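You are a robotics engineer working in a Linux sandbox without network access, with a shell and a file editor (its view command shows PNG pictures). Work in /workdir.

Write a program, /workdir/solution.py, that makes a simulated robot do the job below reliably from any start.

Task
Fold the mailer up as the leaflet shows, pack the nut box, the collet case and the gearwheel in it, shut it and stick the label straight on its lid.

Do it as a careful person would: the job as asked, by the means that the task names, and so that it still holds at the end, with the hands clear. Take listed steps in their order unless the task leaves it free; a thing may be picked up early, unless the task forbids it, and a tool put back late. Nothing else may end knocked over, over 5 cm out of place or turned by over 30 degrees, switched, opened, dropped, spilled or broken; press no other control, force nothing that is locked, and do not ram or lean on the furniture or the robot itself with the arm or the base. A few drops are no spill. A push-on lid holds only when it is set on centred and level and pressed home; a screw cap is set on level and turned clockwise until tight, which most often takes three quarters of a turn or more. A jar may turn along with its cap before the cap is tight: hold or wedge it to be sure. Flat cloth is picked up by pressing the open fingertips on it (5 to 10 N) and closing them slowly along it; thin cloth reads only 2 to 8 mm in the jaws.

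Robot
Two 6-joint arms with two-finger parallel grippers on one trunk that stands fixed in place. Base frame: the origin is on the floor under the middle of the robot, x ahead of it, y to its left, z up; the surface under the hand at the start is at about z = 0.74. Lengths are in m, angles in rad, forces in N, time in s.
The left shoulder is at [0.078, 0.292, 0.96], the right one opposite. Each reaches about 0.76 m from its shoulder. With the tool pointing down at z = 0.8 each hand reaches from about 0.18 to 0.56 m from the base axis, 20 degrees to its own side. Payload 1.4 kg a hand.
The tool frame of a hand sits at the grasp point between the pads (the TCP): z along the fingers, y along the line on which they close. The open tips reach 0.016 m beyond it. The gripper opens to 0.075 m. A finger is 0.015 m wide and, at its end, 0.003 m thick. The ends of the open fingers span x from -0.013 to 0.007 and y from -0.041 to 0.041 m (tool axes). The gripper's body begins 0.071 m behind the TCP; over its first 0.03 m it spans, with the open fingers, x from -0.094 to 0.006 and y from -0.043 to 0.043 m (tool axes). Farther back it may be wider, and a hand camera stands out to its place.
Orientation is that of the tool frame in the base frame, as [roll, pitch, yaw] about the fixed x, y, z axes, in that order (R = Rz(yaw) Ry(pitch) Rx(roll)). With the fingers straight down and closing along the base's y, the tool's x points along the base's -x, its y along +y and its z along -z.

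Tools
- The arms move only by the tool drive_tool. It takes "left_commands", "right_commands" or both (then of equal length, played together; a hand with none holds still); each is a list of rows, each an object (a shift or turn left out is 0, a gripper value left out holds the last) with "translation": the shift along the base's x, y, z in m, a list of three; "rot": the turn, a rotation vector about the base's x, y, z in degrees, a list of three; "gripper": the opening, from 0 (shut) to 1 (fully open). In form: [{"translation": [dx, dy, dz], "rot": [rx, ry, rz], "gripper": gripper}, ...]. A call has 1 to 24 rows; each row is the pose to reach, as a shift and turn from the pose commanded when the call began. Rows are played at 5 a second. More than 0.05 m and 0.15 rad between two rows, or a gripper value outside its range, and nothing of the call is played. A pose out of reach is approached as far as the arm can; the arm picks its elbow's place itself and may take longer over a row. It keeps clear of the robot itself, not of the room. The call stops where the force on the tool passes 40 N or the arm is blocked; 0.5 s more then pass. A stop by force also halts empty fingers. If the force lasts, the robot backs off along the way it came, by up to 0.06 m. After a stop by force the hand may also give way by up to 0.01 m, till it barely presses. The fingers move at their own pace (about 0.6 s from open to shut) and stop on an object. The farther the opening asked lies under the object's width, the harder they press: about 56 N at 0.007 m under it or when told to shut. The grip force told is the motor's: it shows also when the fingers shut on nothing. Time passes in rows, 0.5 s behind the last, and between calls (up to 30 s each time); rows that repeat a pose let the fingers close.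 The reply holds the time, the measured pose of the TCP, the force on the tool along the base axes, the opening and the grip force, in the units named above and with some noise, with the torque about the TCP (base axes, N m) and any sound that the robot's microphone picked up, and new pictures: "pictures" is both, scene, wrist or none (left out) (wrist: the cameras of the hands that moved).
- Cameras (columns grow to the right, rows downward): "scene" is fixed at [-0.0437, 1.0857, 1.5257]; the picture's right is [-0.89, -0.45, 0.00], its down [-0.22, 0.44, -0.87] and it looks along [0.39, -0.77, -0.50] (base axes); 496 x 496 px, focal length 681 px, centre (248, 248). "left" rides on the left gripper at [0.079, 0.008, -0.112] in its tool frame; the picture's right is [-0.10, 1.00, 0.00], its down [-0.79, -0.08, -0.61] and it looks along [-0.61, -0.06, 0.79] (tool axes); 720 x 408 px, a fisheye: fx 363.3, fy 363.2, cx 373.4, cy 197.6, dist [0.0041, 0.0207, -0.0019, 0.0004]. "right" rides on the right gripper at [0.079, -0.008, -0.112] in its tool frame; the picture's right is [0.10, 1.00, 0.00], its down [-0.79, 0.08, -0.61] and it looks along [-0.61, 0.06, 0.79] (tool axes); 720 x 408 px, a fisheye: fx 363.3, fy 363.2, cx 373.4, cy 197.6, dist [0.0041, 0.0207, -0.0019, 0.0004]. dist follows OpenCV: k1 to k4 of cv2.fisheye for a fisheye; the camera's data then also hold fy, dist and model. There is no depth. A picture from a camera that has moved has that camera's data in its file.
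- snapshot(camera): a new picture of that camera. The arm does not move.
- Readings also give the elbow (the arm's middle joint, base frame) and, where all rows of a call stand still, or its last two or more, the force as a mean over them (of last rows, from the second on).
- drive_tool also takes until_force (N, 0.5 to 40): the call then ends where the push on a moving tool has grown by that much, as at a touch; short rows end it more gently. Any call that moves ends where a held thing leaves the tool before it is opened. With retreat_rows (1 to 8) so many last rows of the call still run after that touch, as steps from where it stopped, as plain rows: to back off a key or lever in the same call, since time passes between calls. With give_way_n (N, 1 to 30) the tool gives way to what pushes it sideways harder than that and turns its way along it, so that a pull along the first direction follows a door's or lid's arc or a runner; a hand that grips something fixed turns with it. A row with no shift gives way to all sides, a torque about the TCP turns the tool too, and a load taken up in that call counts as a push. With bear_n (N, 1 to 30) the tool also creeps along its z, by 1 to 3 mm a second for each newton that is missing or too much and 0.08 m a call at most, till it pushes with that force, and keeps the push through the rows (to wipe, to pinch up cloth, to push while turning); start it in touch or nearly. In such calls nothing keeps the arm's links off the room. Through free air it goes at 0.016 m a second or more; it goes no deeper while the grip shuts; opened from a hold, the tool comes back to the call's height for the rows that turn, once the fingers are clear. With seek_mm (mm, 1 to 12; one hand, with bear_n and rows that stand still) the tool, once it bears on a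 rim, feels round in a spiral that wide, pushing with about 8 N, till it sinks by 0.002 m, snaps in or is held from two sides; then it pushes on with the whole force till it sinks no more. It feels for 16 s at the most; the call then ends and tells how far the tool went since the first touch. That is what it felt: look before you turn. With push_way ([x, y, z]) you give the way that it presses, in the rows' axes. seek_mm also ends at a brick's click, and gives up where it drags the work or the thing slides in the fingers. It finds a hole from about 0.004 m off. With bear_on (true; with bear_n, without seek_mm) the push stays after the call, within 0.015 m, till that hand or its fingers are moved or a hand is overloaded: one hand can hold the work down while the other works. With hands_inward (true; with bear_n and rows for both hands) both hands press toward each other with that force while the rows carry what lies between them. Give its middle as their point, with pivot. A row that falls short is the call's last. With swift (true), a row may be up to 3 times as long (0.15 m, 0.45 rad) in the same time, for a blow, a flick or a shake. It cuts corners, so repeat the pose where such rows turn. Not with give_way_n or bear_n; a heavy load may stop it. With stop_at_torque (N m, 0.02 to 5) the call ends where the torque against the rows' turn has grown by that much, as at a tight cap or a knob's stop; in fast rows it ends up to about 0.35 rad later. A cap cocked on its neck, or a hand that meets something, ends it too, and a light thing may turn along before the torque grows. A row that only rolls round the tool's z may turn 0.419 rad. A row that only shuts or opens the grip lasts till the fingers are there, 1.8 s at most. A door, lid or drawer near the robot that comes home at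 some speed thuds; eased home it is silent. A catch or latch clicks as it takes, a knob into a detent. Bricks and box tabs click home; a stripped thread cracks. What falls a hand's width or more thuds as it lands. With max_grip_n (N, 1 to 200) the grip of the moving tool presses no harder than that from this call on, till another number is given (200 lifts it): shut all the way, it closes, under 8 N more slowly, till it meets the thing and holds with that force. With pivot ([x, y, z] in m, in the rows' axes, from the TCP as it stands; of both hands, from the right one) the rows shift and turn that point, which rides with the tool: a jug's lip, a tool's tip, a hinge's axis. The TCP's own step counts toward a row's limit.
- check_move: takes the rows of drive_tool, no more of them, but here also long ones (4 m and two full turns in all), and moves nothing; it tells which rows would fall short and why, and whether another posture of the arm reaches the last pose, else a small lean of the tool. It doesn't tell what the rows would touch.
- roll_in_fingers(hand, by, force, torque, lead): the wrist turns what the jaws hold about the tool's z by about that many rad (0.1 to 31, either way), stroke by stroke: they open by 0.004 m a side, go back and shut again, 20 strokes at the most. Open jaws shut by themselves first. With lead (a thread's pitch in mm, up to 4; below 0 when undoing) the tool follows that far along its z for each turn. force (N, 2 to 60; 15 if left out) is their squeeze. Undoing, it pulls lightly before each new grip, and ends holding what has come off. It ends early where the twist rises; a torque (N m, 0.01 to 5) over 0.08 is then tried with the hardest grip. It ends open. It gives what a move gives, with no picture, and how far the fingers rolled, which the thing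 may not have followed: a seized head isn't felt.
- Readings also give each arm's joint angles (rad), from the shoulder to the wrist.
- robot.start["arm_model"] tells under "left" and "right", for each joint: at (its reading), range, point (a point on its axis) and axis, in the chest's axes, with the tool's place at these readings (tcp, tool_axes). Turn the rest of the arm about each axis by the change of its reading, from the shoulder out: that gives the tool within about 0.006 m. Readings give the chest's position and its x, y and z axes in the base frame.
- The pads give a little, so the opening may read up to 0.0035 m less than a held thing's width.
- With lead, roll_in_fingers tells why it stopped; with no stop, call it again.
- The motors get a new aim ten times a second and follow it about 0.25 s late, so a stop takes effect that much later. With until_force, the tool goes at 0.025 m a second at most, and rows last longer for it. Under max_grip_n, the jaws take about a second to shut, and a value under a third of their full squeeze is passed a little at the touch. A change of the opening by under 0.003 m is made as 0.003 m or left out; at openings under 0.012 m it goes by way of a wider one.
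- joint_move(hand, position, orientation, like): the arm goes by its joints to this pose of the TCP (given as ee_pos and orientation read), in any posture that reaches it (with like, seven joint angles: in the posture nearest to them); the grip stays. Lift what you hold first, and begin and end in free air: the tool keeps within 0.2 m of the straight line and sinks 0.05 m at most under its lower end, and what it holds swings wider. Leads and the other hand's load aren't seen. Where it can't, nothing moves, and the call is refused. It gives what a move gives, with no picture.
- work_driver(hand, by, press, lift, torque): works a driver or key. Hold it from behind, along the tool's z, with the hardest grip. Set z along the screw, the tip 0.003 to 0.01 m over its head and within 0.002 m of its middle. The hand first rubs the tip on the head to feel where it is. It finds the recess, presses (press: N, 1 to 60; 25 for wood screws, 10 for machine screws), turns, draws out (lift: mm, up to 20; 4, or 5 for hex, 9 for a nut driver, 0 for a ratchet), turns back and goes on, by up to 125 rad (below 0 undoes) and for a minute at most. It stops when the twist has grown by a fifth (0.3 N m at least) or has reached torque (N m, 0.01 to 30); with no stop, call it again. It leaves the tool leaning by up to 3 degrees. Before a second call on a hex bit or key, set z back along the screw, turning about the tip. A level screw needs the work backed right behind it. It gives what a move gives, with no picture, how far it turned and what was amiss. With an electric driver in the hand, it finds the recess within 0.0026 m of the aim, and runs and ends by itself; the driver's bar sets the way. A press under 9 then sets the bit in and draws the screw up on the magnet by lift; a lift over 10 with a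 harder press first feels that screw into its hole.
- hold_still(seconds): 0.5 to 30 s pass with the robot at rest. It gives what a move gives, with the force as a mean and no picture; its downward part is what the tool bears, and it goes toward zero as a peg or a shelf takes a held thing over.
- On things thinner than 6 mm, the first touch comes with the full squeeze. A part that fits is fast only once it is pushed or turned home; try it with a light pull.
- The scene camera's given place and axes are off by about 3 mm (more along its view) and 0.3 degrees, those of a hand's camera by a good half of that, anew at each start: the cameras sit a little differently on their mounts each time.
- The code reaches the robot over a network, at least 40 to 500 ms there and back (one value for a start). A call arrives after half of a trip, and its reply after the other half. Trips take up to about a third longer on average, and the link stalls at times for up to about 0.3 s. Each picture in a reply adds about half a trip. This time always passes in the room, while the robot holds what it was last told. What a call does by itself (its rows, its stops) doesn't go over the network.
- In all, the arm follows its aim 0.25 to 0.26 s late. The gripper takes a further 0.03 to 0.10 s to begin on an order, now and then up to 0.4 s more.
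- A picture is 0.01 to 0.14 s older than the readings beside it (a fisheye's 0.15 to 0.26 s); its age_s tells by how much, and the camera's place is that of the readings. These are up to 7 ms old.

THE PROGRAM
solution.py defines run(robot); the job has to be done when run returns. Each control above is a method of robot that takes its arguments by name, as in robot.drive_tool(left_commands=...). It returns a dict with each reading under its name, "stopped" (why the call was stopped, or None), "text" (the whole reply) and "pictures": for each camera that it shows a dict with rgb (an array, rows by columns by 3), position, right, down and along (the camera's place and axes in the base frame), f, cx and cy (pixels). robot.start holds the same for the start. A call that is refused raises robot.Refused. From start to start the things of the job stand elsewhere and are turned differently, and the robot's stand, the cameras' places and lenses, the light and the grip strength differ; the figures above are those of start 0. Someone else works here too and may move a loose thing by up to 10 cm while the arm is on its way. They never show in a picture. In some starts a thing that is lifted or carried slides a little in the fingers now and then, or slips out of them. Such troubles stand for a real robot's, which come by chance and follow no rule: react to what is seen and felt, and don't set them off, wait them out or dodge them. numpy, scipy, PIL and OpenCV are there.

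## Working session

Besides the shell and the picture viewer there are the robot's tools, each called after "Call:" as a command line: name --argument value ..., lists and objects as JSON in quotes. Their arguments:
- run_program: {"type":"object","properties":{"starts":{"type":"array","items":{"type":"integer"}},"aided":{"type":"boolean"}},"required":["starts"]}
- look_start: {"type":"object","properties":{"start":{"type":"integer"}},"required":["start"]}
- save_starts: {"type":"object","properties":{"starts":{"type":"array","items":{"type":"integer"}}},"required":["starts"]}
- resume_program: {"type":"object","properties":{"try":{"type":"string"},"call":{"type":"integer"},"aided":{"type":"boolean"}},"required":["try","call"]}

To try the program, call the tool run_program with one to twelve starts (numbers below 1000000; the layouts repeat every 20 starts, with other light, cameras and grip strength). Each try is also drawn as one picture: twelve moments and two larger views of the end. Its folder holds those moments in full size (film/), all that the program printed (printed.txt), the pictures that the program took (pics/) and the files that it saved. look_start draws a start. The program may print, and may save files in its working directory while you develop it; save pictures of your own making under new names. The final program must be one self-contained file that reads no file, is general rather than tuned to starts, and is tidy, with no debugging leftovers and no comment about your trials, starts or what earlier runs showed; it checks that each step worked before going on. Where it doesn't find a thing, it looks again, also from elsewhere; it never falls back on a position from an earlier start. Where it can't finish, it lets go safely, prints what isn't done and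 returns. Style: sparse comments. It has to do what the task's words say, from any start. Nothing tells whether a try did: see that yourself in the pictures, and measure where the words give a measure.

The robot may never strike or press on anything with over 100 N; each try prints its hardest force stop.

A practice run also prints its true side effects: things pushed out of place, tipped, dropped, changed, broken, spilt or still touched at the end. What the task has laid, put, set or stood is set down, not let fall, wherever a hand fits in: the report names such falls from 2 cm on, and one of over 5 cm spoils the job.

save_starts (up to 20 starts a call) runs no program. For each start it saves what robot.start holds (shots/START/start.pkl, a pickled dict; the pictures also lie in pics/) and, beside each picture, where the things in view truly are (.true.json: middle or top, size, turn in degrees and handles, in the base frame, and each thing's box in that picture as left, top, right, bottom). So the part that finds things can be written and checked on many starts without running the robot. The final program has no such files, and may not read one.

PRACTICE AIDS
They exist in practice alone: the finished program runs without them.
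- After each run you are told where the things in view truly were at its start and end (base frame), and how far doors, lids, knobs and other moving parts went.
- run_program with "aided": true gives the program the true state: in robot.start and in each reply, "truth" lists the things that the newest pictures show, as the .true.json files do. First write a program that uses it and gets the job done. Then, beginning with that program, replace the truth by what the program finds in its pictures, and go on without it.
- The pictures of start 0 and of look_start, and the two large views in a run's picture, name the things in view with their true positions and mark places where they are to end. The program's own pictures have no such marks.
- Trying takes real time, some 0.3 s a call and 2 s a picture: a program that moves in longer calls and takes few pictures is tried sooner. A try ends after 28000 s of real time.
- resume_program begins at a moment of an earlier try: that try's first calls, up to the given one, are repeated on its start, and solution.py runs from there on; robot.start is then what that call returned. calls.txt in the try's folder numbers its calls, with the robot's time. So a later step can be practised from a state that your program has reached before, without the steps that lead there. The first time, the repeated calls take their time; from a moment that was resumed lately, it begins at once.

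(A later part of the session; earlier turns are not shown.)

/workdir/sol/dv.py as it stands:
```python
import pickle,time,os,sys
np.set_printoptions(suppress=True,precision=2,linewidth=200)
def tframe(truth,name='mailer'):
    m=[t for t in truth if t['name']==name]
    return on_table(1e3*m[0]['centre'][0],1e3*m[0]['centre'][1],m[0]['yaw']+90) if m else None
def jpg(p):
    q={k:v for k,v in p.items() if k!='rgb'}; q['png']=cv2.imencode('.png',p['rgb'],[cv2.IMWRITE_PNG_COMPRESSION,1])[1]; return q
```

```bash
cd /workdir/sol; cat p3.py
```

```text
# ---------------------------------------------------------------- hands at the bench

ZERO = np.zeros(3)
RAIL = np.array([4, 0, -65.0])
CAMERA = np.array([79, 0, -112.0])
SHUT_FINGERS = np.array([(x, y, z) for z in range(16, -45, -2)
                         for x in np.linspace(np.interp(z, [-44, -20, 0, 16], [-75, -42, -22, -9]), 4, 7)
                         for y in np.interp(z, [-44, -20, 0, 16], [17, 10, 6, 3]) * np.array([1, -1])])
LABEL_HEIGHT = 66
# The bench as it lies round the dispenser: front edge, foot of the leaflet, and the blocks to keep clear of.
BENCH_EDGE, LEAFLET = -320, np.array([-25, 365, 0])
FIXTURES = [(pose(), (-43, -30, 60), (45, 30, 68)), (pose(), (-12, -40, 0), (60, 40, 66)),
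            (pose(), (60, -42, 0), (148, 42, 82)), (pose(), (180, -900, 0), (400, 900, 900)),
            (pose(), (-400, -900, 0), (180, -270, 110)), (pose(LEAFLET, ry(27)), (0, 0, 0), (150, 420, 298))]
# Where the fingertips stand for a look at the mailer: x, y, z, inward yaw and pitch.
STANDS = [(-50, 130, 170, 0, 10), (-20, 170, 170, 65, 20), (-30, 60, 250, 0, 0), (-90, 150, 130, 35, 15)]


class Edge:
    """Poses that put a finger on the free edge of a panel, which leaves its hinge toward an azimuth."""

    def __init__(self, hands, arm, hinge, azimuth, length, pitch):
        self.hands, self.arm, self.hinge, self.axes = hands, arm, np.r_[hinge, 0], rz(azimuth)
        self.length, self.turn = length, pitched(90 if azimuth < 0 else -90, pitch)
        self.offset = np.zeros(3)

    def way(self, angle):
        return self.axes @ [cos(angle), 0, sin(angle)]

    def at(self, angle, lean, opening, depth=0, out=0, up=0, inset=0, twist=0):
        """Open jaws touch with the pad of the outer finger, shut ones with their back."""
        R = self.axes @ ry(lean) @ self.turn @ ry(-twist)
        y = np.sign(self.way(0) @ R[:, 1]) * (opening / 2 if opening else -3 - 0.19 * depth)
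        point = self.hinge + (self.length - inset) * self.way(angle) + out * self.way(0) + up * UP + self.offset
        return self.hands.place(self.arm, point, R, [4 - depth / 3, y, 16 - depth])

    def settle(self, way):
        """Take the place where the finger has come to rest as the true one along this way."""
        self.offset -= way * np.clip(way @ self.hands.lag(self.arm), -7, 7)

    def force(self, angle, push, lift=0):
        """A push toward the hinge, aimed at the holding hand so that the blank does not turn."""
        force = lift * self.way(angle + 90) - push * self.way(angle)
        ahead, aside, _ = (self.hands.held - self.hinge - self.length * self.way(angle)) @ self.axes
        return force + self.axes[:, 1] * 0.45 * (self.way(0) @ force) * aside / ahead


class Hands:
    """Looking, moving and the basic handling of card. Points and forces are in the mailer's frame."""

    def __init__(self, robot):
        self.body = Body(robot)
        self.left, self.right = self.arms = self.body.arms
        self.eye = Tracker(self.arms)
        self.frame, self.folds = on_table(400, 0), self.eye.folds
        self.bench, self.loose, self.latched = None, {}, []
        self.holder = self.held = self.hold_pose = None
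        self.failures = 0

    def place(self, arm, point, R, contact=TIP):
        arm.contact = np.array(contact, float)
        return self.frame @ pose(point - R @ arm.contact, R)

    def tip_at(self, arm, x, y, z, yaw, pitch, roll=0):
        """The lowest corner of the fingertips is at height z."""
        R = pitched(yaw, pitch, roll)
        return self.place(arm, [x, y, z + 9 * abs(R[2, 0]) + 2 * abs(R[2, 1])], R)

    def shifted(self, T, *shift):
        return pose(self.frame[:3, :3] @ shift) @ T

    def lag(self, arm):
        return arm.lag() @ self.frame[:3, :3]

    def plan(self, arm, path=None, force=None, opening=None):
        path = [arm.goal] if path is None else path if isinstance(path, list) else [path]
        return path, force if force is None else np.array(force, float) @ self.frame[:3, :3].T, opening

    def go(self, arm, path=None, force=None, opening=None, **options):
        self.body.move({arm: self.plan(arm, path, force, opening)}, **options)

    def blocks(self, margin=15, without=()):
        found = [block(pose(), (-200, -470, 0), (TRUNK[0], 470, TRUNK[1]), margin / 2)]
        found += [block(pose(arm.points[0] * [1, 1, 0]), (-60, -60, 0), (60, 60, 1020), margin) for arm in self.arms]
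        if 'table' not in without:
            found.append(block(pose(), (0, -900, 0), (1000, 900, TABLE), margin + 5))
        if self.bench is not None:
            found += [block(self.bench @ T, low, high, margin + 5) for T, low, high in FIXTURES]
        found += [block(T, SHAPES[name].min(0) * [1, 1, 0], SHAPES[name].max(0) * [1, 1, 0] + 17 * UP, margin)
                  for name, T in self.loose.items() if name not in without]
        if 'mailer' not in without:
            found += [block(T, [*PANELS[name][3].min(0), 0], [*PANELS[name][3].max(0), CARD], margin)
                      for name, T in unfold(self.frame, self.folds).items()]
        return found

    def tightness(self, arm, poses, opening, blocks):
        """Positive where the arm lacks reach or room at one of these poses."""
        Q, miss = map(np.array, zip(*map(arm.posture, poses)))
        return max(self.body.intrusion(arm, Q, opening, blocks).max(), 3 * miss.max() - 3)

    def first_free(self, arm, poses, opening, blocks):
        return next((G for G in poses if self.tightness(arm, [G], opening, blocks) <= 0), None)

    def travel(self, arm, G, opening=0, hold=1, **options):
        """Go through free air; with no opening given, the grip stays."""
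        self.body.get_in_step(arm)
        path, excess = self.body.route(arm, G, max(opening or 0, arm.opening), self.blocks())
        if excess > 16:
            raise Trouble(f'the {arm.name} hand has no free way')
        self.go(arm, path, [ZERO], opening, hold=hold, **options)

    def stand_by(self, arm):
        spots = (pose([x, self.frame[1, 3] + arm.side * y, 990], pitched(-arm.side * 15, 0))
                 for y in (270, 220, 330, 170) for x in (300, 260, 340))
        G = self.first_free(arm, spots, 0, self.blocks(25))
        if G is not None and gap(G, arm.goal)[0] > 30:
            self.travel(arm, G, hold=0)

    def snap(self, arm):
        return View(arm, self.body.call('snapshot', camera=arm.name)['pictures'][arm.name])

    def see(self, view, flat=False):
        """Take in one picture of the mailer."""
        before = [arm.pose() for arm in self.arms]
        for hinge in self.latched:
            self.eye.expect(hinge, 90, 0.7)
        seen = self.eye.observe_flat(view) if flat else self.eye.observe([view])
        for arm, T in zip(self.arms, before):
            arm.goal = arm.pose() @ inv(T) @ arm.goal
        self.frame, self.folds = self.eye.frame, self.eye.folds
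        return seen

    def expect(self, **folds):
        """Each hinge is given its likely angle after the next action, and the doubt about that."""
        for name, (angle, doubt) in folds.items():
            self.eye.expect(name.replace('_', ' '), angle, doubt)

    def look(self, arm, *hinges, first=0):
        """Look at the mailer, and again from elsewhere while it or one of these hinges stays in doubt."""
        self.eye.unsettle(*((2, 1, 1.5) if self.holder else (5, 2.5, 1.5)))
        self.folds, seen = self.eye.folds, False
        for x, y, z, yaw, pitch in [STANDS[first]] + STANDS[:first] + STANDS[first + 1:]:
            tries = (self.tip_at(arm, x + dx, arm.side * y, z + dz, -arm.side * yaw, pitch)
                     for dx, dz in ((0, 0), (-30, 20), (30, 20), (0, 50)))
            G = self.first_free(arm, tries, 0, self.blocks())
            if G is None:
                continue
            self.travel(arm, G, hold=2)
            seen |= self.see(self.snap(arm))
            if seen and all(self.eye.doubt_of(hinge) < 3.5 for hinge in hinges):
                return
        if not seen:
            raise Trouble('the mailer cannot be made out')

    def look_at(self, arm, point, distance, nth=0):
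        """A picture with this point of the room well clear of the fingers, or None if no pose allows it."""
        offset = CAMERA + distance * np.array([-sin(19), 0, cos(19)])
        turns = [(0, 5), (45, 5), (0, 25), (90, 5), (0, -12), (45, 25), (45, -12), (-35, 10), (0, 40)]
        G = self.first_free(arm, (pose(point - R @ offset, R) for R in (pitched(-arm.side * yaw, pitch)
                                  for yaw, pitch in turns[nth:] + turns[:nth])), 0, self.blocks())
        if G is not None:
            self.travel(arm, G, hold=2)
            return self.snap(arm)

    def take_hold(self, arm, point):
        self.holder, self.held, self.hold_pose = arm, np.r_[point, 0], arm.goal

    def holds_at(self, arm, G):
        return self.holder is arm and gap(self.hold_pose, G)[0] < 9

    def release(self):
        arm, self.holder = self.holder, None
        if arm:
            arm.torque = ZERO
            self.go(arm, force=ZERO, hold=2)
            if arm.opening > 1.2:
                self.go(arm, opening=32, hold=3)
            self.go(arm, back(arm.goal, 45, 35))

    def back_off(self):
        """Let go of whatever is held and draw both hands into free air."""
        holder, self.holder = self.holder, None
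        for arm in sorted(self.arms, key=lambda arm: arm is holder):
            arm.torque = ZERO
            opening = arm.opening + (12 if arm.opening > 16 else 32) if arm.opening > 1.2 else None
            for way in ((45, 30), (0, 60), (30, 0), (0, 40)):
                if self.body.intrusion(arm, arm.ik(arm.goal, arm.q)[0], arm.opening, self.blocks(10))[0] <= 0:
                    break
                try:
                    self.go(arm, None, [ZERO], opening, hold=3)
                    self.go(arm, back(arm.goal, *way), step=12)
                except Trouble:
                    continue

    def press(self, arm, x, y, yaw, pitch, force=22, roll=0):
        """Hold the mailer down with the shut fingertips."""
        G = lambda z: self.tip_at(arm, x, y, z, yaw, pitch, roll)
        if self.holds_at(arm, G(3)):
            return
        self.release()
        self.travel(arm, back(G(32), 20), hold=0, max_grip_n=30)
        self.go(arm, G(10), hold=1)
        J = arm.jacobian(arm.q)[1][:3]
        give = np.linalg.norm(J @ (J[2] / STIFFNESS))
        force = min(force, 4000 / np.abs(J[2, 3:]).max(), 138 / give) * 0.93 ** min(self.failures, 4)
        self.go(arm, G(3), -4 * UP, step=1.5)
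        self.go(arm, G(3), -force * UP, hold=5)
        self.take_hold(arm, (x, y))

    def pinch(self, arm, force):
        self.go(arm, opening=0, hold=5, max_grip_n=force)
        if arm.opening < 1.2:
            raise Trouble(f'the {arm.name} hand has missed the card')

    def touch(self, arm, panel, x, y, R, folds, gap=0):
        """The shut fingers against a panel's outer face with their tip over (x, y); also the way they push."""
        T = unfold(pose(), {**self.folds, **folds})[panel]
        tip = apply(T, [x, y, 0])
        P = apply(inv(T), tip + (SHUT_FINGERS - TIP) @ R.T)
        cell = np.clip(P[:, :2] + 300.5, 0, 599).astype(int)
        deepest = P[PANEL_MAP[cell[:, 0], cell[:, 1]] == list(PANELS).index(panel), 2].max()
        return self.place(arm, tip - T[:3, 2] * (deepest + gap), R), T[:3, 2]

    def follow(self, arm, path, angles, push, most, extra=lambda a: 0, size=3, gain=0.15, within=6, tries=3, braced=False):
        """Push along an arc, a piece at a time and harder where the hand trails. path gives pose and direction."""
        for i in range(0, len(angles), size):
            piece = angles[i:i + size]
            for _ in range(tries):
                poses, ways = zip(*map(path, piece))
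                forces = [push * way + extra(a) for a, way in zip(piece, ways)]
                plans = {arm: self.plan(arm, list(poses), forces)}
                if braced:
                    counter = [(-min(force[0], 0), 0, arm.other.force[2]) for force in forces]
                    plans[arm.other] = self.plan(arm.other, [arm.other.goal] * len(piece), counter)
                self.body.move(plans, hold=1)
                lag, piece = self.lag(arm) @ ways[-1], piece[-1:]
                push = np.clip(push + gain * max(lag, -8), 0.5, most)
                if lag < within:
                    break
            if lag > 25:
                raise Trouble('a panel does not give way')

    def overfold(self, arm, path, angles):
        """Bend a wall far enough for its crease to stay."""
        self.follow(arm, path, angles, 4, 12, size=len(angles), gain=0.7, within=1, tries=5)
        self.body.wait(8)

    def pry(self, arm, hinge, azimuth, length, top, push, lift=1):
        """Lift a flat panel a little, by the friction of one pad on its edge."""
        edge, down = Edge(self, arm, hinge, azimuth, length, 1), -4 * UP
        G = lambda angle, out=0, up=0: edge.at(angle, 10, 36, 0, out, up)
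        self.travel(arm, G(0, 9, 35), 36, hold=0, max_grip_n=40)
        self.go(arm, G(0, 6, 6), hold=1)
        self.go(arm, G(0, 6), down, hold=1, step=1)
        edge.settle(UP)
        for out, force in ((2, edge.force(0, 6) + 0.8 * down), (0, edge.force(0, push) + 0.6 * down)):
            self.go(arm, G(0, out), force, hold=4)
            edge.settle(edge.way(0))
        angles = [0, 1, 3, 6, *range(10, top + 1, 5)]
        self.go(arm, [G(a) for a in angles], [edge.force(a, push * (1 - a / 200), lift + a / 35) for a in angles], hold=1)
        self.body.wait(2)
        self.go(arm, G(top), ZERO, hold=1)
        self.go(arm, [G(top * (1 - k / 8), 2 + 3 * k) for k in range(5)] + [G(top / 2, 20, 35)])

    def swing(self, arm, hinge, length, start, top, lean, push, deep, seconds):
        """Take a side panel by its free edge with the shut fingers and push it round."""
        edge, flat = Edge(self, arm, hinge, arm.side * 90, length, 21), start < 6
        depth = min(length * sin(start) + 1.5, deep)
        down, out, inward = -3 * UP * (depth < deep), 5 if flat else 10, 5 if flat else 3.5

        def G(angle, out=0, up=0):
            over = angle > 103 - lean(angle)
            return edge.at(angle, lean(angle), 0, 0 if over else depth, out, up, depth if over else 0)

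        self.travel(arm, G(start, out + 6, 35), hold=0, max_grip_n=20)
        self.go(arm, G(start, out, 5), hold=1)
        if depth < deep:
            self.go(arm, G(start, out), down, hold=1, step=1)
            edge.settle(UP)
        self.go(arm, [G(start, out - 1), G(start, 2)], edge.force(0, inward) + 0.6 * down, hold=2, step=1.5)
        if flat:
            edge.settle(edge.way(0))
        angles = [start, start + 2, start + 5, *np.arange(start + 10, top - 2, 5), top]
        self.follow(arm, lambda a: (G(a), edge.way(a + 90)), angles, push, 5.5, size=4, tries=2,
                    extra=lambda a: edge.force(a, np.interp(a, [min(start, 44), 45, 65], [inward, 2, 0])))
        self.body.wait(seconds)
        rest = 0.62 * top - 14
        self.go(arm, [G(a) for a in np.linspace(top, rest, 6)] + [G(rest, 10, 3), G(rest, 20, 50)], [ZERO])

    def fold_in(self, arm, path, start, top, push, most, come, leave, braced=False):
        """Push a flap of the lid round by its face, far enough to stay at a right angle."""
        G = path(start, 13)[0]
        self.travel(arm, self.shifted(G, *come), hold=0, max_grip_n=20)
        self.go(arm, G, hold=1)
        self.follow(arm, path, [start, *np.arange(start + 5, top - 5, 10), top], push, most, braced=braced)
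        self.body.wait(5)
        angles = np.linspace(top, top / 2, 6)
        self.go(arm, [path(a)[0] for a in angles[1:]] + [path(angles[-1] - 5, 8)[0]], [ZERO], step=20)
        self.go(arm, self.shifted(arm.goal, *leave))
```

```bash
cd /workdir/sol; sed -n '/def slide/,/def fold_side/p' p4.py
```

```text
    def slide(self, spot):
        """Take the flat blank lightly between the fingertips of both hands and slide it."""
        def G(arm, frame, point, out=0, up=0):
            pitch = np.interp(apply(frame, point)[0], [280, 520], [0, 26])
            edge = Edge(self, arm, (point[0], 0), arm.side * 90, abs(point[1]), pitch)
            return frame @ inv(self.frame) @ edge.at(0, 10, 56, 0, out, up + level[arm])

        def both(stations, squeeze, down, **options):
            line = stations[-1][0][:3, :3] @ (points[self.right] - points[self.left])
            self.body.move({arm: ([G(arm, frame, points[arm], *rest) for frame, *rest in stations],
                                  arm.side * squeeze * line / np.linalg.norm(line) - down * UP, None)
                            for arm in self.arms}, **options)

        for arm in self.arms:
            self.stand_by(arm)
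        blocks, here, choices, level = self.blocks(8, ('table', 'mailer')), self.frame, [], dict.fromkeys(self.arms, 0)
        for share in (1, 0.7, 0.4):
            end = between(here, spot, share)
            rated = [[(max(self.tightness(arm, [G(arm, frame, point, 8) for frame in (here, end)], 56, blocks),
                           self.bench[0, 3] + BENCH_EDGE + 20 - apply(here, point)[0]), point)
                      for point in np.array(SLIDE_POINTS) * [1, arm.side, 1]] for arm in self.arms]
            choices += [(max(a, b, 0) + abs(p[0] - q[0]) / 30 + (p[1] - q[1]) / 100 - 10 * share, end, p, q)
                        for a, p in rated[0] for b, q in rated[1] if abs(p[0] - q[0]) < 0.35 * (p[1] - q[1])]
        _, spot, *points = min(choices, key=lambda choice: choice[0])
        points = dict(zip(self.arms, points))
        for arm in self.arms:
            self.travel(arm, G(arm, here, points[arm], 9, 35), 56, hold=0, max_grip_n=40)
        both([(here, 8, 6)], 0, 0, hold=1)
        both([(here, 8)], 0, 4, hold=1, step=1)
        level = {arm: -np.clip(arm.lag()[2], -7, 7) for arm in self.arms}
        both([(here, 4), (here, 0)], 4.5, 3, hold=2, step=2)
        self.eye.expect_at(spot, 15, 6)
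        both([(spot, 0)], 4.5, 2.5, hold=3, step=5, turn=1.5)
        both([(spot, 0)], 0, 0, hold=2)
        both([(spot, 8, 4), (spot, 12, 40)], 0, 0, step=10)
        self.frame = spot
        self.stand_by(self.left)
        return self.right

    def hold_front(self, arm, spot):
        """Pinch the front wall from the side, carry the mailer to this spot and hold it down there."""
        def G(z):
            wall = pose([-51.5, 0, 0], ry(min(self.folds['front'], 90) - 90))
            return self.frame @ wall @ inv(self.frame) @ self.tip_at(arm, 0, arm.side * 45, z, -arm.side * 90, 48)

        if self.holds_at(arm, G(50)):
            return
        self.release()
        self.travel(arm, back(G(85), 20), 40, hold=0, max_grip_n=22)
        self.go(arm, [back(G(70), 10), G(50)], hold=2, step=15)
        self.pinch(arm, 22)
        self.frame = spot
        self.eye.expect_at(spot, 8, 4)
        self.go(arm, G(52), hold=3, step=10, turn=3)
        if np.linalg.norm(self.lag(arm)[:2]) > 3:
            self.go(arm, force=np.clip(0.2 * self.lag(arm), -2, 2) * [1, 1, 0], hold=3)
        self.go(arm, G(50), -(8 if len(self.latched) == 6 else 1) * UP, hold=3)
        self.take_hold(arm, (-51.5, arm.side * 45))

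    # Front and back wall

    def raise_front(self):
        self.bring_to('front')
        arm, start = self.right, self.folds['front']
        if start < 8:
            self.press(self.left, 20, 24, -82, 42, roll=-16)
            self.expect(front=(16, 10))
            self.pry(arm, (-51.5, -34), 180, 65, 52, 10, 1.7)
        else:
            self.press(self.left, 20, 68, -86, 40, roll=-8)
            self.expect(front=(78, 28), left_front_ear=(-8, 8), right_front_ear=(-8, 8))
            edge, depth = Edge(self, arm, (-51.5, -48), 180, 65, 26), np.clip(65 * sin(start) - 3, 2, 22)
            G = lambda angle, out=0, up=1: edge.at(angle, 8, 60, depth, out, up)
            self.travel(arm, G(start, 14, depth + 20), 60, hold=0, max_grip_n=40)
            self.go(arm, G(start, 14), hold=1, step=8)
            self.go(arm, G(start), edge.force(0, 3 + 2 * cos(start)), hold=2)
            angles = np.linspace(start, 78, int((78 - start) / 5) + 2)[1:]
            self.go(arm, [G(a) for a in angles], [edge.force(a / 2, 3 * cos(a) + 2.5, 1) for a in angles], hold=1)
            face = lambda angle, up=0: edge.at(angle, 8, 60, up=up, inset=15)
            self.overfold(arm, lambda a: (face(a), edge.way(a + 90)), [90, 110, 120, 132, 140, 147])
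            self.go(arm, [face(a) for a in (110, 85, 68)], [ZERO], hold=2)
            self.go(arm, face(68, 70))
        self.look(arm, 'front', first=1)

    def raise_back(self):
        self.bring_to('back')
        if self.folds['back'] >= 28:
            self.push_back()
        elif self.folds['right wing'] >= 7:
            self.lift_back()
        else:
            self.stand_by(self.right)
            self.press(self.left, 150, 18, -70, 32)
            self.expect(right_wing=(14, 10))
            self.pry(self.right, (178, -72.5), -90, 55.5, 42, 8)
        self.look(self.right, 'back', 'lid', 'right wing')

    def lift_back(self):
        """Use the right wing as a handle to lift the lid and the back wall."""
        arm, start = self.right, min(self.folds['right wing'], 45)
        self.press(self.left, 150, 18, -70, 32)
        self.expect(right_wing=(10, 18))
        edge, depth = Edge(self, arm, (178, -72.5), -90, 55.5, 14), min(55.5 * sin(start) + 1.5, 25)
        self.travel(arm, edge.at(start, 12, 54, depth, 12, 35), 54, hold=0, max_grip_n=7)
        self.go(arm, edge.at(start, 12, 54, depth, 10, 5), hold=1)
        self.go(arm, edge.at(start, 12, 54, depth, 10), -3 * UP, hold=1, step=1.5)
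        self.go(arm, edge.at(start, 12, 54, depth), edge.force(0, 5) - 2 * UP, hold=2)
        angles = np.linspace(start, 55, 9)[1:]
        self.go(arm, [edge.at(a, np.interp(a, [20, 55], [12, 35]), 54, np.interp(a, [30, 55], [depth, 20])) for a in angles],
                [edge.force(a / 2, np.interp(a, [10, 40], [5, 2]), 0.7) for a in angles], hold=1)
        openings = [54, 41, 28, 17, 6]
        self.go(arm, [edge.at(55, 35, opening, 20, up=1) for opening in openings], [ZERO], openings)
        self.pinch(arm, 7)
        self.press(self.left, -3, 45, -90, 35, 18)
        self.expect(back=(38, 16), lid=(0, 4), right_back_ear=(0, 4), left_back_ear=(0, 4))

        def G(wall, wing, skew):
            along = np.array([-sin(skew), cos(skew), 0])
            T = unfold(pose(), {'back': wall, 'right wing': wing})['right wing']
            return self.place(arm, apply(T, [177, -116, 1.5]), T[:3, :3] @ np.c_[np.cross(UP, along), UP, along], [-3, 0, 8])

        angles = [2, 5, 8, 12, 16, 20, *range(25, 66, 5), *range(68, 89, 4)]
        self.go(arm, [G(a, np.interp(a, [0, 55, 88], [55, 42, 8]), np.interp(a, [0, 88], [-14, 44])) for a in angles],
                [(1 + a / 100) * np.array([-sin(a), 0, cos(a)]) for a in angles], hold=1)
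        self.go(arm, G(88, -3, 44), hold=2, max_grip_n=20)
        self.body.wait(5)
        self.go(arm, [G(80, -3, 44), G(72, 0, 44), G(66, 3, 42)], [ZERO], hold=1)
        self.go(arm, opening=60, hold=2)
        self.go(arm, back(arm.goal, 50))

    def push_back(self):
        """Hook the flap's edge, draw the lid over and stroke down it to the back wall."""
        arm = self.right
        self.press(self.left, 0, 188, -90, 38, 20)
        x, _, z = apply(unfold(pose(), self.folds)['flap'], [273.5, 0, 1.5]) - [51.5, 0, 1.5]
        start, reach = math.degrees(math.atan2(z, x)), math.hypot(x, z)
        self.expect(back=(80, 16), lid=(4, 6), flap=(2, 5), right_back_ear=(0, 5), left_back_ear=(0, 5))
        way = lambda a: np.array([cos(a), 0, sin(a)])

        def G(radius, angle, yaw=0, pitch=0, depth=0):
            return self.place(arm, [51.5, 5, 1.5] + radius * way(angle), pitched(yaw, pitch), [4, 0, 16 - depth])

        self.travel(arm, G(reach + 23, start + 5, 20, 30), hold=0, max_grip_n=20)
        self.go(arm, G(reach + 18, start, 20, np.interp(start, [40, 75], [34, 22]), 28), hold=1)
        angles = np.linspace(start, 100, 9)
        self.go(arm, [G(reach - (a - start) / 20, a, 20 - (a - start) / 4, np.interp(a, [40, 75, 100], [32, 20, 4]), 28)
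                      for a in angles], [0.9 * way(a + 90) - np.interp(a, [50, 80], [1, 0]) * way(a) for a in angles], hold=1)
        stroke = (192, 110), (150, 108), (105, 112), (97, 125), (75, 122), (57, 120)
        self.go(arm, [G(*station) for station in stroke], [1.8 * way(210)], step=12, hold=1)
        self.overfold(arm, lambda a: (G(55, a), way(a + 90)), [125, 130, 136, 142])
        self.go(arm, [G(58, 115), G(65, 95), G(90, 80), G(130, 70, 0, 5), G(190, 66, 0, 15), G(250, 68, 10, 25)],
                [ZERO], step=20)

    # Ears and sides

    def hold_for(self, arm):
        """The other hand holds the mailer down while this one works on its side."""
        self.bring_to(arm.name)
        if arm is self.right:
            return self.press(self.left, -8, 55, -90, 38, 20)
        G = lambda z: self.place(self.right, [-24, -80, z], pitched(0, 41), RAIL)
        if not self.holds_at(self.right, G(68)):
            self.release()
            self.travel(self.right, back(G(110), 40), 30, hold=0, max_grip_n=22)
            self.go(self.right, [G(100), G(74)], hold=1, step=15)
            self.go(self.right, G(69), -4 * UP, step=1)
            self.pinch(self.right, 22)
            self.right.torque = self.frame[:3, :3] @ [-700, 0, 0]
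            self.go(self.right, G(68), (2, 0, -20), hold=5)
            self.take_hold(self.right, (-10, -80))

    def fold_ear(self, arm, wall):
        self.hold_for(arm)
        ear, end = f'{arm.name} {wall} ear', 1 if wall == 'back' else -1
        start, standing = self.folds[ear], self.folds[wall]
        self.eye.expect(ear, 80, 28)
        self.eye.expect(wall, standing, 1 if self.latched else 9)

        def path(angle, gap=0):
            if wall == 'front':
                R = leaning(arm.side, np.interp(angle, [0, 60], [115, 92]), 87, 45)
            else:
                R = leaning(arm.side, *(np.interp(angle, [-8, 20, 50, 90, 120, 143], values) for values in (
                    [45, 28, 2, -35, -42, -60], [90, 80, 70, 55, 56, 50], [38, 50, 52, 52, 53, 48])))
            # The finger's friction draws the back wall upright as long as it slides downward.
            x = 51.5 + np.interp(angle, [45, 140], [33, 21] if wall == 'back' else [13, 17])
            folds = {ear: angle, wall: np.interp(angle, [0, 35], [standing, 90])}
            return self.touch(arm, ear, end * x, arm.side * 119, R, folds, gap)

        G = path(start, 10)[0]
        self.travel(arm, back(G, 40, 15), hold=0, max_grip_n=20)
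        self.go(arm, G, hold=1, step=15)
        angles = [start] + [a for a in (10, 20, 30, 45, 60, 75, 90, 105, 120, 130, 143) if a > start + 3]
        self.go(arm, [path(a)[0] for a in angles], [path(a)[1] * (0.7 + a / 150) for a in angles], step=8, hold=1)
        self.body.wait(7)
        self.go(arm, [path(a)[0] for a in (120, 100, 80, 68)] + [path(64, 4)[0]], [ZERO], step=20)
        self.go(arm, back(arm.goal, 50, 30))
        self.look(arm, ear, wall)

    def stand_wall(self, arm, wall):
        """Nudge a wall upright; the friction in its crease keeps it there."""
        end, start = 1 if wall == 'back' else -1, self.folds[wall]
        R = leaning(arm.side, 5, 90, 30) if wall == 'back' else leaning(arm.side, 100, 87, 40)
        spot = (arm.name + ' wing', 148, arm.side * 88) if wall == 'back' else (wall, -83.5, arm.side * 70)
        G = lambda angle, gap=0: self.touch(arm, *spot, R, {wall: angle}, gap)[0]
        beside = self.shifted(G(start, 12), 0, arm.side * 50, 10)
        self.travel(arm, beside, hold=0)
        self.go(arm, G(start, 12), hold=1)
        self.go(arm, [G(start), G(94)], (-1.5 * end, 0, 0), hold=3, step=6)
        self.go(arm, [G(start, 12), beside], [ZERO])
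        self.eye.expect(wall, 82, 8)

    def fold_side(self, arm):
```

```bash
cd /workdir/sol; cat dry.py; cat wrap.py; cat xp.py; cat xq; cat t44.py; cat t38.py
```

```text
import sys,json,pickle,inspect,time,traceback
exec(''.join(open(f'/workdir/sol/p{i}.py').read() for i in(1,2,3,4))+open('/workdir/sol/dv.py').read())
import os; ONLY=os.environ.get('ONLY','')
C={}; exec(open('/workdir/dev/tools.py').read(),C); Cvx=C['Cvx']; _box=C['_box']
def m(T): T=T.copy(); T[:3,3]/=1e3; return T
LOCAL={}
def cloud(T,op):
    k=round(op/5)*5
    if k not in LOCAL: P=C['cloud'](C['pieces'](np.eye(4),k/1e3)); LOCAL[k]=P[::2]
    return apply(m(T),LOCAL[k])
def dry(s,verbose=False):
    st=pickle.load(open(f'/workdir/shots/{s}/start.pkl','rb'))
    TR={t['name']:t for c in('scene','left','right') for t in json.load(open(f'/workdir/shots/{s}/pics/000_{c}.true.json'))['things']}
    class R: start=st; Refused=KeyError
    job=Job(R); b=job.body; lx,ly=TR['label']['centre'][:2]
    world={n:on_table(*1e3*np.array(TR[n]['centre'][:2]),TR[n]['yaw']) for n in ITEMS}; S=dict(t=0,carry=None,calls=0,peeled=False); worst={}
    env=[e for e in C['envs'](lx,ly) if e.name!='table']+[Cvx('wall',_box((1e3*lx+180,1e3*lx+400),(-900,900),(0,1600)),1)]
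    def where():
        names=[]; f=sys._getframe()
        while f.f_code.co_name!='dry': names.append(f.f_code.co_name); f=f.f_back
        keep=[n for n in names[::-1] if n not in('achieve','go','move','play','note','where','command_for','<lambda>','both','call','follow','overfold')]
        return '.'.join(keep[:1]+keep[1:][-2:])
    def note(key,v,lim):
        if v<lim:
            k=(where(),key); worst[k]=min(worst.get(k,99),v)
    real=Arm.command_for; rec=[]
    def command_for(arm,G,q,f):
        try: c,q=real(arm,G,q,f)
        except Trouble: q,miss=arm.ik(G,q); c=G; note(arm.name[0]+' REACH',-miss,0)
        rec.append((arm,arm.fk(q),c,q,G)); return c,q
    def play(rows,options):
        S['t']+=0.2*len(rows)+0.8*math.ceil(len(rows)/24); S['calls']+=math.ceil(len(rows)/24); last={}; lastc={}; b.clicks+='latch' in where()
        for a in rows[-1]:
            o=rows[-1][a][1]
            if o is not None:
                w=where(); was=a.opening; a.opening=o
                if o==0 and 'pinch' in w: a.opening=2.5
                if o==0 and w.endswith('pick'):
                    S['carry']=n=min(world,key=lambda n:gap(world[n],a.goal)[0]); S['grip']=inv(a.goal)@world.pop(n); a.opening=jaws(n,sys._getframe(3).f_locals['yaw'])[0]-1
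                elif S['carry'] and a.side>0 and o>was:
                    T=a.goal@S['grip']; 
                    if 'park' in w: S['parks']=S.get('parks','')+w[0]
                    if 'park' in w: world[S['carry']]=on_table(*T[:2,3],heading(T))
                    S['carry']=None
        for a,G,c,q,G0 in rec:
            if a in last and max(gap(lastc[a],c))<3: continue
            last[a]=G; P=cloud(G,a.opening); n=a.name[0]
            for e in env:
                if e.name=='slab': note(n+' slab',1e3*e.d(cloud(c,a.opening)).min(),3)
                elif not(e.name=='label' and 'stick_label' in where()): note(n+' '+e.name,1e3*e.d(P).min(),12)
            for k,T in world.items():
                if not where().endswith('pick') and not where().endswith('park'):
                    Q=np.abs(apply(inv(T),P*1e3))-[*SHAPES[k].max(0)[:2],17]; note(n+' item',Q.max(1).min(),9)
            note(n+' table',P[:,2].min()*1e3-740,-5)
            O=a.other; To=last.get(O,O.goal)
            if gap(To,G)[0]<330: note(n+' hand',1e3*C['dist'](C['pieces'](m(To),O.opening/1e3),P[::2])[0],6)
            lastc[a]=c; Co=lastc.get(O,O.command)
            if gap(Co,c)[0]<330: note(n+' CMD',1e3*C['dist'](C['pieces'](m(Co),O.opening/1e3),cloud(c,a.opening)[::2])[0],14)
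            sl=np.minimum(q-a.limits[:,0],a.limits[:,1]-q); note(n+f' dev{sl.argmin()}',-gap(G0,G)[1],-5)
            a.q=q
        for a in rows[-1]:
            a.q=[e for e in rec if e[0] is a][-1][3]
        for a in rows[-1]: a.reading=a.fk(a.q); a.command=rows[-1][a][0]
        rec.clear()
    def call(tool,**k):
        S['t']+=k.get('seconds',0)+0.4; S['calls']+=1
        if 'latch' in where(): b.clicks+=1
    route=b.route
    def tolerant(arm,G,op,blocks):
        try: p,e=route(arm,G,op,blocks)
        except Trouble: note(arm.name[0]+' GOAL',-arm.posture(G)[1],0); return [G],0
        note(arm.name[0]+' excess',-e,-6); return p,0
    b.route=tolerant
    class V:
        def __init__(s,arm): s.arm=arm
    def see(view,flat=False):
        if job.eye.doubt[0,0]>1e4: job.eye.expect_at(tframe(list(TR.values())),1,1)
        for h in HINGES: job.eye.expect(h,90 if h in job.latched else job.eye.folds[h],1)
        if job.eye.folds['lid']==80: job.eye.expect('lid',90,1)
        job.frame,job.folds=job.eye.frame,job.eye.folds; return True
    def find(view,name,h,where):
        if name=='label': return pose([1e3*lx,1e3*ly,806]) if h==806 else job.frame@pose([0,0,68])
        return world.get(name)
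    globals()['find_thing']=find; Arm.command_for=command_for; b.play=play; b.call=call; job.see=see; job.snap=lambda a:(call('snap'),V(a))[1]; job.eye.check_mount=lambda v:0
    def afresh():
        e=sys.exc_info(); print('  TROUBLE',e[1],[f.name for f in traceback.extract_tb(e[2])][1:]); rec.clear(); raise StopIteration
    job.start_afresh=afresh; t=time.process_time(); o=''
    for what,done,action,most in job.steps():
        try: job.achieve(done,action,most)
        except StopIteration: break
        o+=f' {S["t"]:.0f}'
        if os.environ.get('STOP','~') in what: break
    Arm.command_for=real
    if verbose: return job
    print(s,S.get('parks',''),f'lx {lx} calls {S["calls"]} t',o.split()[-1],end='; ',flush=True); return worst
if __name__=='__main__':
    A={}
    import multiprocessing as mp
    L=list(map(int,sys.argv[1:]))
    for s,W in zip(L,mp.Pool(2).map(dry,L,1)):
        for k,v in W.items(): A.setdefault(k,[]).append(f'{s}:{v:.0f}')
    for k in sorted(A):
      if re.search(ONLY,' '.join(k)): print(*k,' '.join(A[k]))


# ================================================================ dev wrapper
import pickle, sys, traceback, time
NAMES={'front wall':'front','back wall':'back','lid':'lid','tuck flap':'flap'}
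for _w in('left','right'): NAMES.update({f'{_w} {a}':f'{_w} {b}' for a,b in(('front ear',)*2,('back ear',)*2,('outer wall','outer'),('wall top','top'),('inner wall','inner'),('lid wing','wing'))})
class Done(BaseException): pass
LOG=dict(calls=[],sees=[],acts=[],finds=[]); D=dict(n=0,t=0,truth=None,job=None,folds={})
ARMKEYS='q reading opening load command goal force torque contact cast in_step'.split()
def dump_job(job):
    import copy
    d={k:v for k,v in vars(job).items() if k not in('body','left','right','arms','eye','holder','start')}
    return copy.deepcopy(dict(job=d,holder=job.holder and job.holder.name,state=job.eye.state,doubt=job.eye.doubt,clicks=job.body.clicks,arms=[{k:getattr(a,k) for k in ARMKEYS} for a in job.arms]))
def load_job(job,s):
    import copy; s=copy.deepcopy(s)
    vars(job).update(s['job']); job.holder=s['holder'] and getattr(job,s['holder']); job.eye.state[:]=s['state']; job.eye.doubt=s['doubt']; job.body.clicks=s['clicks']
    for a,d in zip(job.arms,s['arms']): vars(a).update(d)
def stack():
    names=[]; f=sys._getframe(2)
    while f and f.f_code.co_name not in('achieve','run'):
        if f.f_code.co_name not in('go','move','play','<lambda>','both','_call','_see','act','_find','<genexpr>'): names.append(f'{f.f_code.co_name}:{f.f_lineno}')
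        f=f.f_back
    return names[::-1]
def tfolds(truth): return {NAMES[t['name'][7:]]:t['now'] for t in truth or [] if t['name'][7:] in NAMES and 'now' in t}
def tframe(truth,name='mailer'):
    m=[t for t in truth or [] if t['name']==name]
    return on_table(1e3*m[0]['centre'][0],1e3*m[0]['centre'][1],m[0]['yaw']+90*(name=='mailer')) if m else None
_real_call,_real_see,_real_find=Body.call,Hands.see,find_thing
def _call(body,tool,**k):
    if tool=='hold_still' and SCENE and k['seconds']>=2 and 'latch' not in ''.join(stack()): _call(body,'snapshot',camera='scene')
    if tool=='drive_tool' and any(w in ''.join(stack()[-2:]) for w in FILM): k['pictures']='scene'
    r=_real_call(body,tool,**k); D['n']+=1; D['t']=r.get('clock',D['t']); D['truth']=r.get('truth') if r.get('pictures') else None; job=D['job']
    LOG['calls'].append(dict(n=D['n'],t=D['t'],tool=tool,where=stack(),stopped=r.get('stopped'),heard=re.findall('heard.*',r['text']),truth=D['truth'],pic=bool(r.get('pictures')),frame=job.frame,moved=[h[0] for h in('left','right') if h+'_commands' in k],
        arms={a.name[0]:dict(goal=a.goal,pose=a.pose(),contact=a.contact,force=a.force,felt=r.get(a.name+'_wrist_force'),opening=a.opening,grip=r.get(a.name+'_gripper_force'),q=a.q) for a in body.arms}))
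    if D['t']>TMAX: raise Done
    return r
def _see(job,view,flat=False):
    before=dump_job(job); t=time.process_time(); ok=_real_see(job,view,flat); tf=tfolds(D['truth']); fixed=[]; folds=dict(job.folds)
    for h,v in tf.items():
        if FIX and abs(job.folds[h]-v)>FIX: job.eye.expect(h,v,2); fixed.append(h)
    job.folds=job.eye.folds
    LOG['sees'].append(dict(n=D['n'],t=D['t'],arm=view.arm.name,flat=flat,before=before,ok=ok,fit=getattr(job.eye,'fit',0),frame=job.frame,folds=folds,doubt=np.sqrt(np.diag(job.eye.doubt)),truth=D['truth'],tf=tf,TF=tframe(D['truth']),fixed=fixed,where=stack(),cpu=time.process_time()-t,state=job.eye.state.copy()))
    return ok
def _find(view,name,h,where):
    T=_real_find(view,name,h,where); LOG['finds'].append(dict(n=D['n'],arm=view.arm.name,name=name,h=h,T=T,true=tframe(D['truth'],name),where=stack(),job=dump_job(D['job']) if T is None or name=='label' else None)); return T
Body.call,Hands.see,find_thing=_call,_see,_find
def save(): pickle.dump(LOG,open('log.pkl','wb'))
def begin(robot):
    global CP
    if CP: CP=min(CP,key=lambda c:abs(c['t']-robot.start['clock'])); print('from',CP['run'],CP['n'])
    start=CP['start'] if CP else {k:v for k,v in robot.start.items() if k not in('pictures','truth')}
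    class R:
        def __getattr__(s,k): return start if k=='start' else getattr(robot,k)
    LOG['start']=start; job=D['job']=Job(R())
    if CP: load_job(job,CP['cp']); D['n']=CP['n']; D['t']=CP['t']
    return job
EXP={}
def run(robot):
    job=begin(robot); end='finished'
    if CP and CP['run'] in EXP:
        try: EXP[CP['run']](job)
        except Exception: print(traceback.format_exc()[-400:])
        LOG['end']='exp'; return save()
    try:
        for i,(what,done,action,most) in enumerate(job.steps()):
            if CP and i<CP['step']: continue
            if i>LAST: end='last'; break
            def act():
                e=dict(step=i,what=what,n=D['n'],t=D['t'],cp=dump_job(job),trouble=None); LOG['acts'].append(e); save()
                try: action()
                except (Trouble,robot.Refused) as x:
                    e['trouble']=str(x)[:150]+' @'+'.'.join(f'{f.name}:{f.lineno}' for f in traceback.extract_tb(x.__traceback__)[1:] if f.name not in('go','move','play'))+f' n{D["n"]}'
                    if SCENE: job.body.call('snapshot',camera='scene')
                    raise
            if not job.achieve(done,act,most): end='NOT DONE '+what; break
        else: job.finish()
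    except Done: end='time at '+what
    except Exception: end=traceback.format_exc()[-500:]
    LOG['end']=end; LOG['last']=dump_job(job); save()
    print(f'{end} t{D["t"]:.0f} troubles {sum(bool(a["trouble"]) for a in LOG["acts"])}')
def pry2(self, push, lift, angles, lean, y=-34):
    arm=self.right; top=angles[-1]
    self.press(self.left, 20, 24, -82, 42, roll=-16)
    edge, down = Edge(self, arm, (-51.5, y), 180, 65, 1), -4 * UP
    def G(angle,out=0,up=0,twist=0,yaw=14):
        T=edge.at(angle,lean,36,0,out,up); sg=np.sign(arm.contact[1]); c=np.array([-8,sg*18,16.]); p=apply(T,c)
        R=T[:3,:3]@rz(sg*yaw)@ry(-twist); arm.contact=c
        return pose(p-R@c,R)
    self.travel(arm, G(0, 9, 35), 36, hold=0, max_grip_n=40)
    self.go(arm, G(0, 6, 6), hold=1)
    self.go(arm, G(0, 6), down, hold=1, step=1)
    edge.settle(UP)
    for out, force in ((2, edge.force(0, 0.6*push) + 0.8 * down), (0, edge.force(0, push) + 0.6 * down)):
        self.go(arm, G(0, out), force, hold=4)
        edge.settle(edge.way(0))
    o=[]
    H=lambda a: G(a,0,0,np.interp(a,[4,8],[0,25]),np.interp(a,[8,11],[14,-14]))
    for a in angles:
        self.go(arm, [H(a)], [edge.force(a, push * (1 - a / 120), lift + a / 35)], hold=0)
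        for k in range(1):
            f=tfolds(self.body.call('snapshot',camera='scene')['truth']).get('front'); P=apply(inv(self.frame),apply(arm.pose(),arm.contact)); R=(inv(self.frame)@arm.pose())[:3,:3]
            o.append('%d:(%.0f,%.0f,%.1f) lean%.0f e%.1f'%(a,*P,math.degrees(math.asin(R[0,2])),65*sin(f or 0)))
        if P[0]>-80 and f<20: break
    print(' | '.join(o))
    a=tfolds(self.body.call('snapshot',camera='scene')['truth']).get('front'); l=self.lag(arm)
    self.go(arm, G(top), ZERO, hold=1)
    self.go(arm, [G(top * (1 - k / 8), 2 + 3 * k) for k in range(5)] + [G(top / 2, 20, 35)])
    t=self.body.call('snapshot',camera='scene')['truth']
    print('RESULT peak',a,'lag',l.round(),'rest',tfolds(t).get('front'),tframe(t)[:2,3],heading(tframe(t)))
#!/bin/bash
# xq CP 'args'
(cat xp.py; echo "for _k in('110_start8','110_start2','110_start3'): EXP[_k]=lambda j: pry2(j,$2)") > xx.py; ./mk SCENE=0 x=xx.py cp=$1
import sys; from rp import *
for run in sys.argv[2:]:
  for name,L in logs(run):
    C=L['calls']
    for i,c in enumerate(C):
        if len(c['where'])==2 and c['where'][0].startswith(sys.argv[1]) and c['where'][1].startswith('pry') and abs(c['arms']['r']['force'][2]+4)<.01 and i+5<len(C):
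            P=lambda c,h='r':apply(inv(c['frame']),apply(c['arms'][h]['pose'],c['arms'][h]['contact']))
            tf=[[t['now'] for t in d['truth'] if t['name']=='mailer front wall'] for d in C[i+3:i+6] if d['truth']]
            ms=[d for d in C[max(0,i-40):i] if d['truth'] and any(t['name']=='mailer' for t in d['truth'])][-1]; me=[d for d in C[i+3:] if d['truth'] and any(t['name']=='mailer' for t in d['truth'])][0]
            M=lambda d:[np.array([1e3*t['centre'][0],1e3*t['centre'][1],t['yaw']+90]) for t in d['truth'] if t['name']=='mailer'][0]
            f=c['frame']; g=M(ms)-[f[0,3],f[1,3],heading(f)]
            print(name[:3]+name[9:],c['n'],'at',v(M(ms)),'gauge',v(g),' '.join('(%.0f,%.0f,%.1f)'%tuple(P(d)) for d in C[i:i+4]),'L',v(P(C[i+2],'l')-P(c,'l')),'%.0f'%C[i]['arms']['l']['force'][2],'moved',v(M(me)-M(ms)),tf[:1])
import sys; from rp import *
for name,L in logs(sys.argv[1]):
    last={}
    for c in L['calls']:
        m=[t for t in c['truth'] or [] if t['name']=='mailer']
        if not m: continue
        F=on_table(1e3*m[0]['centre'][0],1e3*m[0]['centre'][1],m[0]['yaw']+90)
        for t in c['truth']:
            if t['name'] in('nut box','collet case','gearwheel','label'):
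                p=apply(inv(F),1e3*np.array(t['centre']))
                if abs(p[0])<60 and abs(p[1])<90: last[t['name']]=v([*p,(t['yaw']-heading(F)+90)%180-90])+(f" tilt{t['tilt']:.0f}" if t.get('tilt',0)>3 else '')
    if last: print(name,last)
```

```bash
cd /workdir/sol; export OMP_NUM_THREADS=1 OPENBLAS_NUM_THREADS=1; sed -n '/^class View/,/^class Tracker/p' p2.py | head -70; sed -n '/^ITEMS/,$p' p2.py; python3 t38.py 110; grep -n "^TIP" p1.py
```

```text
class View:
    """A picture from a hand camera, with its colour cast taken out and the hands masked."""

    def __init__(self, arm, picture):
        self.arm, self.q, self.reading, self.opening = arm, arm.q, arm.reading, arm.opening
        self.focal, self.centre = np.array([picture['f'], picture['fy']]), np.array([picture['cx'], picture['cy']])
        self.lens = np.r_[picture['dist'][::-1], 1]
        axes = Rotation.from_matrix(np.transpose([picture['right'], picture['down'], picture['along']])).as_matrix()
        self.mount = inv(arm.reading) @ pose(1e3 * np.array(picture['position']), axes)
        self.slip = np.zeros(6)
        self.place()
        log = np.log(cv2.GaussianBlur(picture['rgb'].astype(np.float32), (0, 0), 0.8) + 4)
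        tint = (log - log[..., 1:2])[::4, ::4]
        table = (np.abs(tint - TABLE_TINT).max(2) < 0.17) & (log[::4, ::4, 1] > 3.9)
        if table.sum() > 300:
            arm.cast = np.median(tint[table], 0) - TABLE_TINT + np.percentile(log[::4, ::4, 1][table], 70)
        log -= np.float32(arm.cast)
        self.light, self.red, self.blue = log.mean(2), log[..., 0] - log[..., 1], log[..., 2] - log[..., 1]
        self.card = np.clip(np.minimum((self.red - self.blue - 0.17) / 0.15, (self.red + 0.13) / 0.12), -1, 1)
        solid = lambda mask, size: cv2.morphologyEx(np.uint8(mask), cv2.MORPH_OPEN, np.ones((size, size))) > 0
        self.free = np.float32(~solid((self.light < -0.55) & (np.abs(self.red) < 0.16) & (np.abs(self.blue) < 0.2), 5))
        for hand, margin in ((arm, 1.5), (arm.other, 6)):
            self.mask_hand(hand, margin)
        red, blue = cv2.blur(self.red, (5, 5)), cv2.blur(self.blue, (5, 5))
        brown = (self.card > -0.5) & ((red < np.interp(self.light, [-1, -0.5], [0, 0.04])) | (blue > -0.8 * red))
        self.clear = self.free * ~solid(brown, 7)
        card = self.card * self.clear - 0.5 * (self.free - self.clear)
        self.coarse = cv2.resize(card, None, fx=1 / 3, fy=1 / 3, interpolation=cv2.INTER_AREA)

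    def place(self):
        self.camera = (self.arm.corrected(self.q, self.reading) @ self.mount
                       @ small_move(self.arm.errors[17:]) @ small_move(self.slip))

    def mask_hand(self, hand, margin):
        corners = np.vstack([np.eye(3), -np.eye(3)]) @ self.camera[:3, :3].T
        for part in hand_parts(hand.opening):
            part = part[:12] if hand is self.arm else part[:14]
            P = (apply(hand.pose(), part[:, :3])[:, None] + (part[:, 3, None, None] + margin) * corners).reshape(-1, 3)
            P = P[apply(inv(self.camera), P)[:, 2] > 10]
            if len(P) > 2:
                cv2.fillConvexPoly(self.free, cv2.convexHull(np.int32(self.project(P))), 0)

    def project(self, P):
        Y = (P - self.camera[:3, 3]) @ self.camera[:3, :3]
        r = np.hypot(Y[..., 0], Y[..., 1]) + 1e-9
        t = np.minimum(np.arctan2(r, Y[..., 2]), 1.6)
        return self.centre + self.focal * Y[..., :2] * (t * np.polyval(self.lens, t * t) / r)[..., None]

    def rays(self, uv):
        xy = (uv - self.centre) / self.focal
        t = r = np.linalg.norm(xy, axis=-1, keepdims=True) + 1e-9
        for _ in range(5):
            t = r / np.polyval(self.lens, t * t)
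        return np.concatenate([np.sin(t) * xy / r, np.cos(t)], -1) @ self.camera[:3, :3].T

    def at_height(self, uv, z):
        rays = self.rays(uv)
        return self.camera[:3, 3] + rays * (z - self.camera[2, 3]) / np.minimum(rays[..., 2:], -1e-3)

    def across(self, P, along, outward):
        """For points on edges: their pixels, the edges' normals there, and how twists shift the edges."""
        uv = self.project(P)
        J = np.stack([self.project(P + 0.01 * e) - uv for e in np.eye(3)], 2) / 0.01
        n = np.einsum('nij,nj->ni', J, along)[:, ::-1] * [1, -1]
        n /= np.linalg.norm(n, axis=1, keepdims=True) + 1e-9
        g = np.einsum('ni,nij->nj', n, J)
        sign = np.where((g * outward).sum(1, keepdims=True) < 0, -1, 1)
        return uv, n * sign, np.c_[g, np.cross(P, g)] * sign

    def profiles(self, image, uv, normals, reach):
ITEMS = list(SHAPES)[:3]


def colour_of(view, name):
    """How much each pixel looks like this thing, from -1 to 1; print and small parts are closed over."""
    if name == 'nut box':
        like = (view.blue - view.red - 0.65) / 0.3
    elif name == 'collet case':
        like = np.minimum(view.red + 0.15, cv2.dilate(view.red + view.blue, np.ones((11, 11))) - 0.15) / 0.1
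    elif name == 'gearwheel':
        like = np.minimum(np.minimum(view.light + 0.1, view.red + 0.2) / 0.1, (0.4 - view.red + view.blue) / 0.06)
    else:
        like = np.minimum((view.light - 0.15) / 0.15, (0.14 - np.maximum(np.abs(view.red), -view.blue)) / 0.05)
    size = int(np.clip(4800 / (view.camera[2, 3] - TABLE), 17, 45) / (3 if name == 'gearwheel' else 1)) | 1
    disc = cv2.getStructuringElement(cv2.MORPH_ELLIPSE, (size, size))
    return cv2.morphologyEx(np.clip(cv2.medianBlur(like, 3), -1, 1), cv2.MORPH_CLOSE, disc)


def fill(view, like, P):
    """The summed likeness within the outline of these points, and the outline's area."""
    hull = cv2.convexHull(np.float32(view.project(P)))[:, 0]
    low, high = np.int32(hull.min(0)) - 1, np.int32(hull.max(0)) + 3
    low, high = np.maximum(low, 0), np.minimum(high, like.shape[::-1])
    if (high <= low).any():
        return 0, 1
    mask = np.zeros(4 * (high - low)[::-1], np.uint8)
    cv2.fillConvexPoly(mask, np.int32((hull - low + 0.375) * 64), 255, shift=4)
    mask = cv2.resize(mask, tuple(high - low), interpolation=cv2.INTER_AREA)
    return (mask * like[low[1]:high[1], low[0]:high[0]]).sum() / 255, cv2.contourArea(hull)


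def find_thing(view, name, height, where):
    """The pose of a thing that lies at this height and at a point that `where` accepts, or None."""
    like, shape = colour_of(view, name) * view.free, SHAPES[name]
    posed = lambda p: pose([p[0], p[1], height], rz(p[2]))
    score = lambda p: fill(view, like, apply(posed(p), shape))[0]
    _, _, stats, centres = cv2.connectedComponentsWithStats(np.uint8(like > 0))
    best, found = 0.6, None
    for area, centre in zip(stats[1:, 4], view.at_height(centres[1:], height + shape[:, 2].mean())):
        if area < 80 or not where(centre) or not 0.4 < area / fill(view, like, apply(posed(centre), shape))[1] < 1.8:
            continue
        starts = [np.r_[centre[:2], yaw] for yaw in (range(-60, 91, 30) if name != 'gearwheel' else [0])]
        place, inside = climb(score, max(starts, key=score), [4, 4, 8 * (name != 'gearwheel')], 4)
        size = fill(view, like, apply(posed(place), shape))[1]
        spill = fill(view, np.maximum(like, 0), apply(posed(place), 1.5 * shape))[0] - inside
        if (inside - 0.5 * spill) / size > best:
            best, found = (inside - 0.5 * spill) / size, posed(place)
    return found
110_start0 {'gearwheel': '(1,-0,11,88)', 'collet case': '(-6,-46,11,6)', 'nut box': '(-7,46,11,2)'}
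110_start1 {'gearwheel': '(4,2,11,-73)'}
110_start2 {'gearwheel': '(-8,-6,11,63)', 'collet case': '(-2,-45,11,-3)', 'nut box': '(-19,33,11,-3)'}
110_start3 {'gearwheel': '(10,2,11,17)', 'collet case': '(2,-44,11,-1)', 'nut box': '(1,43,11,-2)'}
110_start5 {'gearwheel': '(-3,-2,11,68)', 'collet case': '(-56,-2,101,1) tilt12'}
110_start7 {'gearwheel': '(1,-0,11,-43)', 'collet case': '(-1,-47,11,9)', 'nut box': '(-2,44,11,-1)'}
110_start10 {'gearwheel': '(2,-0,11,45)', 'collet case': '(-2,-44,11,3)', 'nut box': '(-1,44,11,1)'}
110_start13 {'gearwheel': '(2,-1,11,-75)', 'collet case': '(-2,-47,11,1)', 'nut box': '(-2,41,11,-1)'}
110_start14 {'gearwheel': '(-2,0,11,10)', 'collet case': '(-3,-39,11,9)', 'nut box': '(1,38,16,-1) tilt17'}
110_start19 {'gearwheel': '(0,0,11,-78)', 'nut box': '(1,44,11,-3)'}
159:TIP = np.array([-3.0, 0, 16])
```

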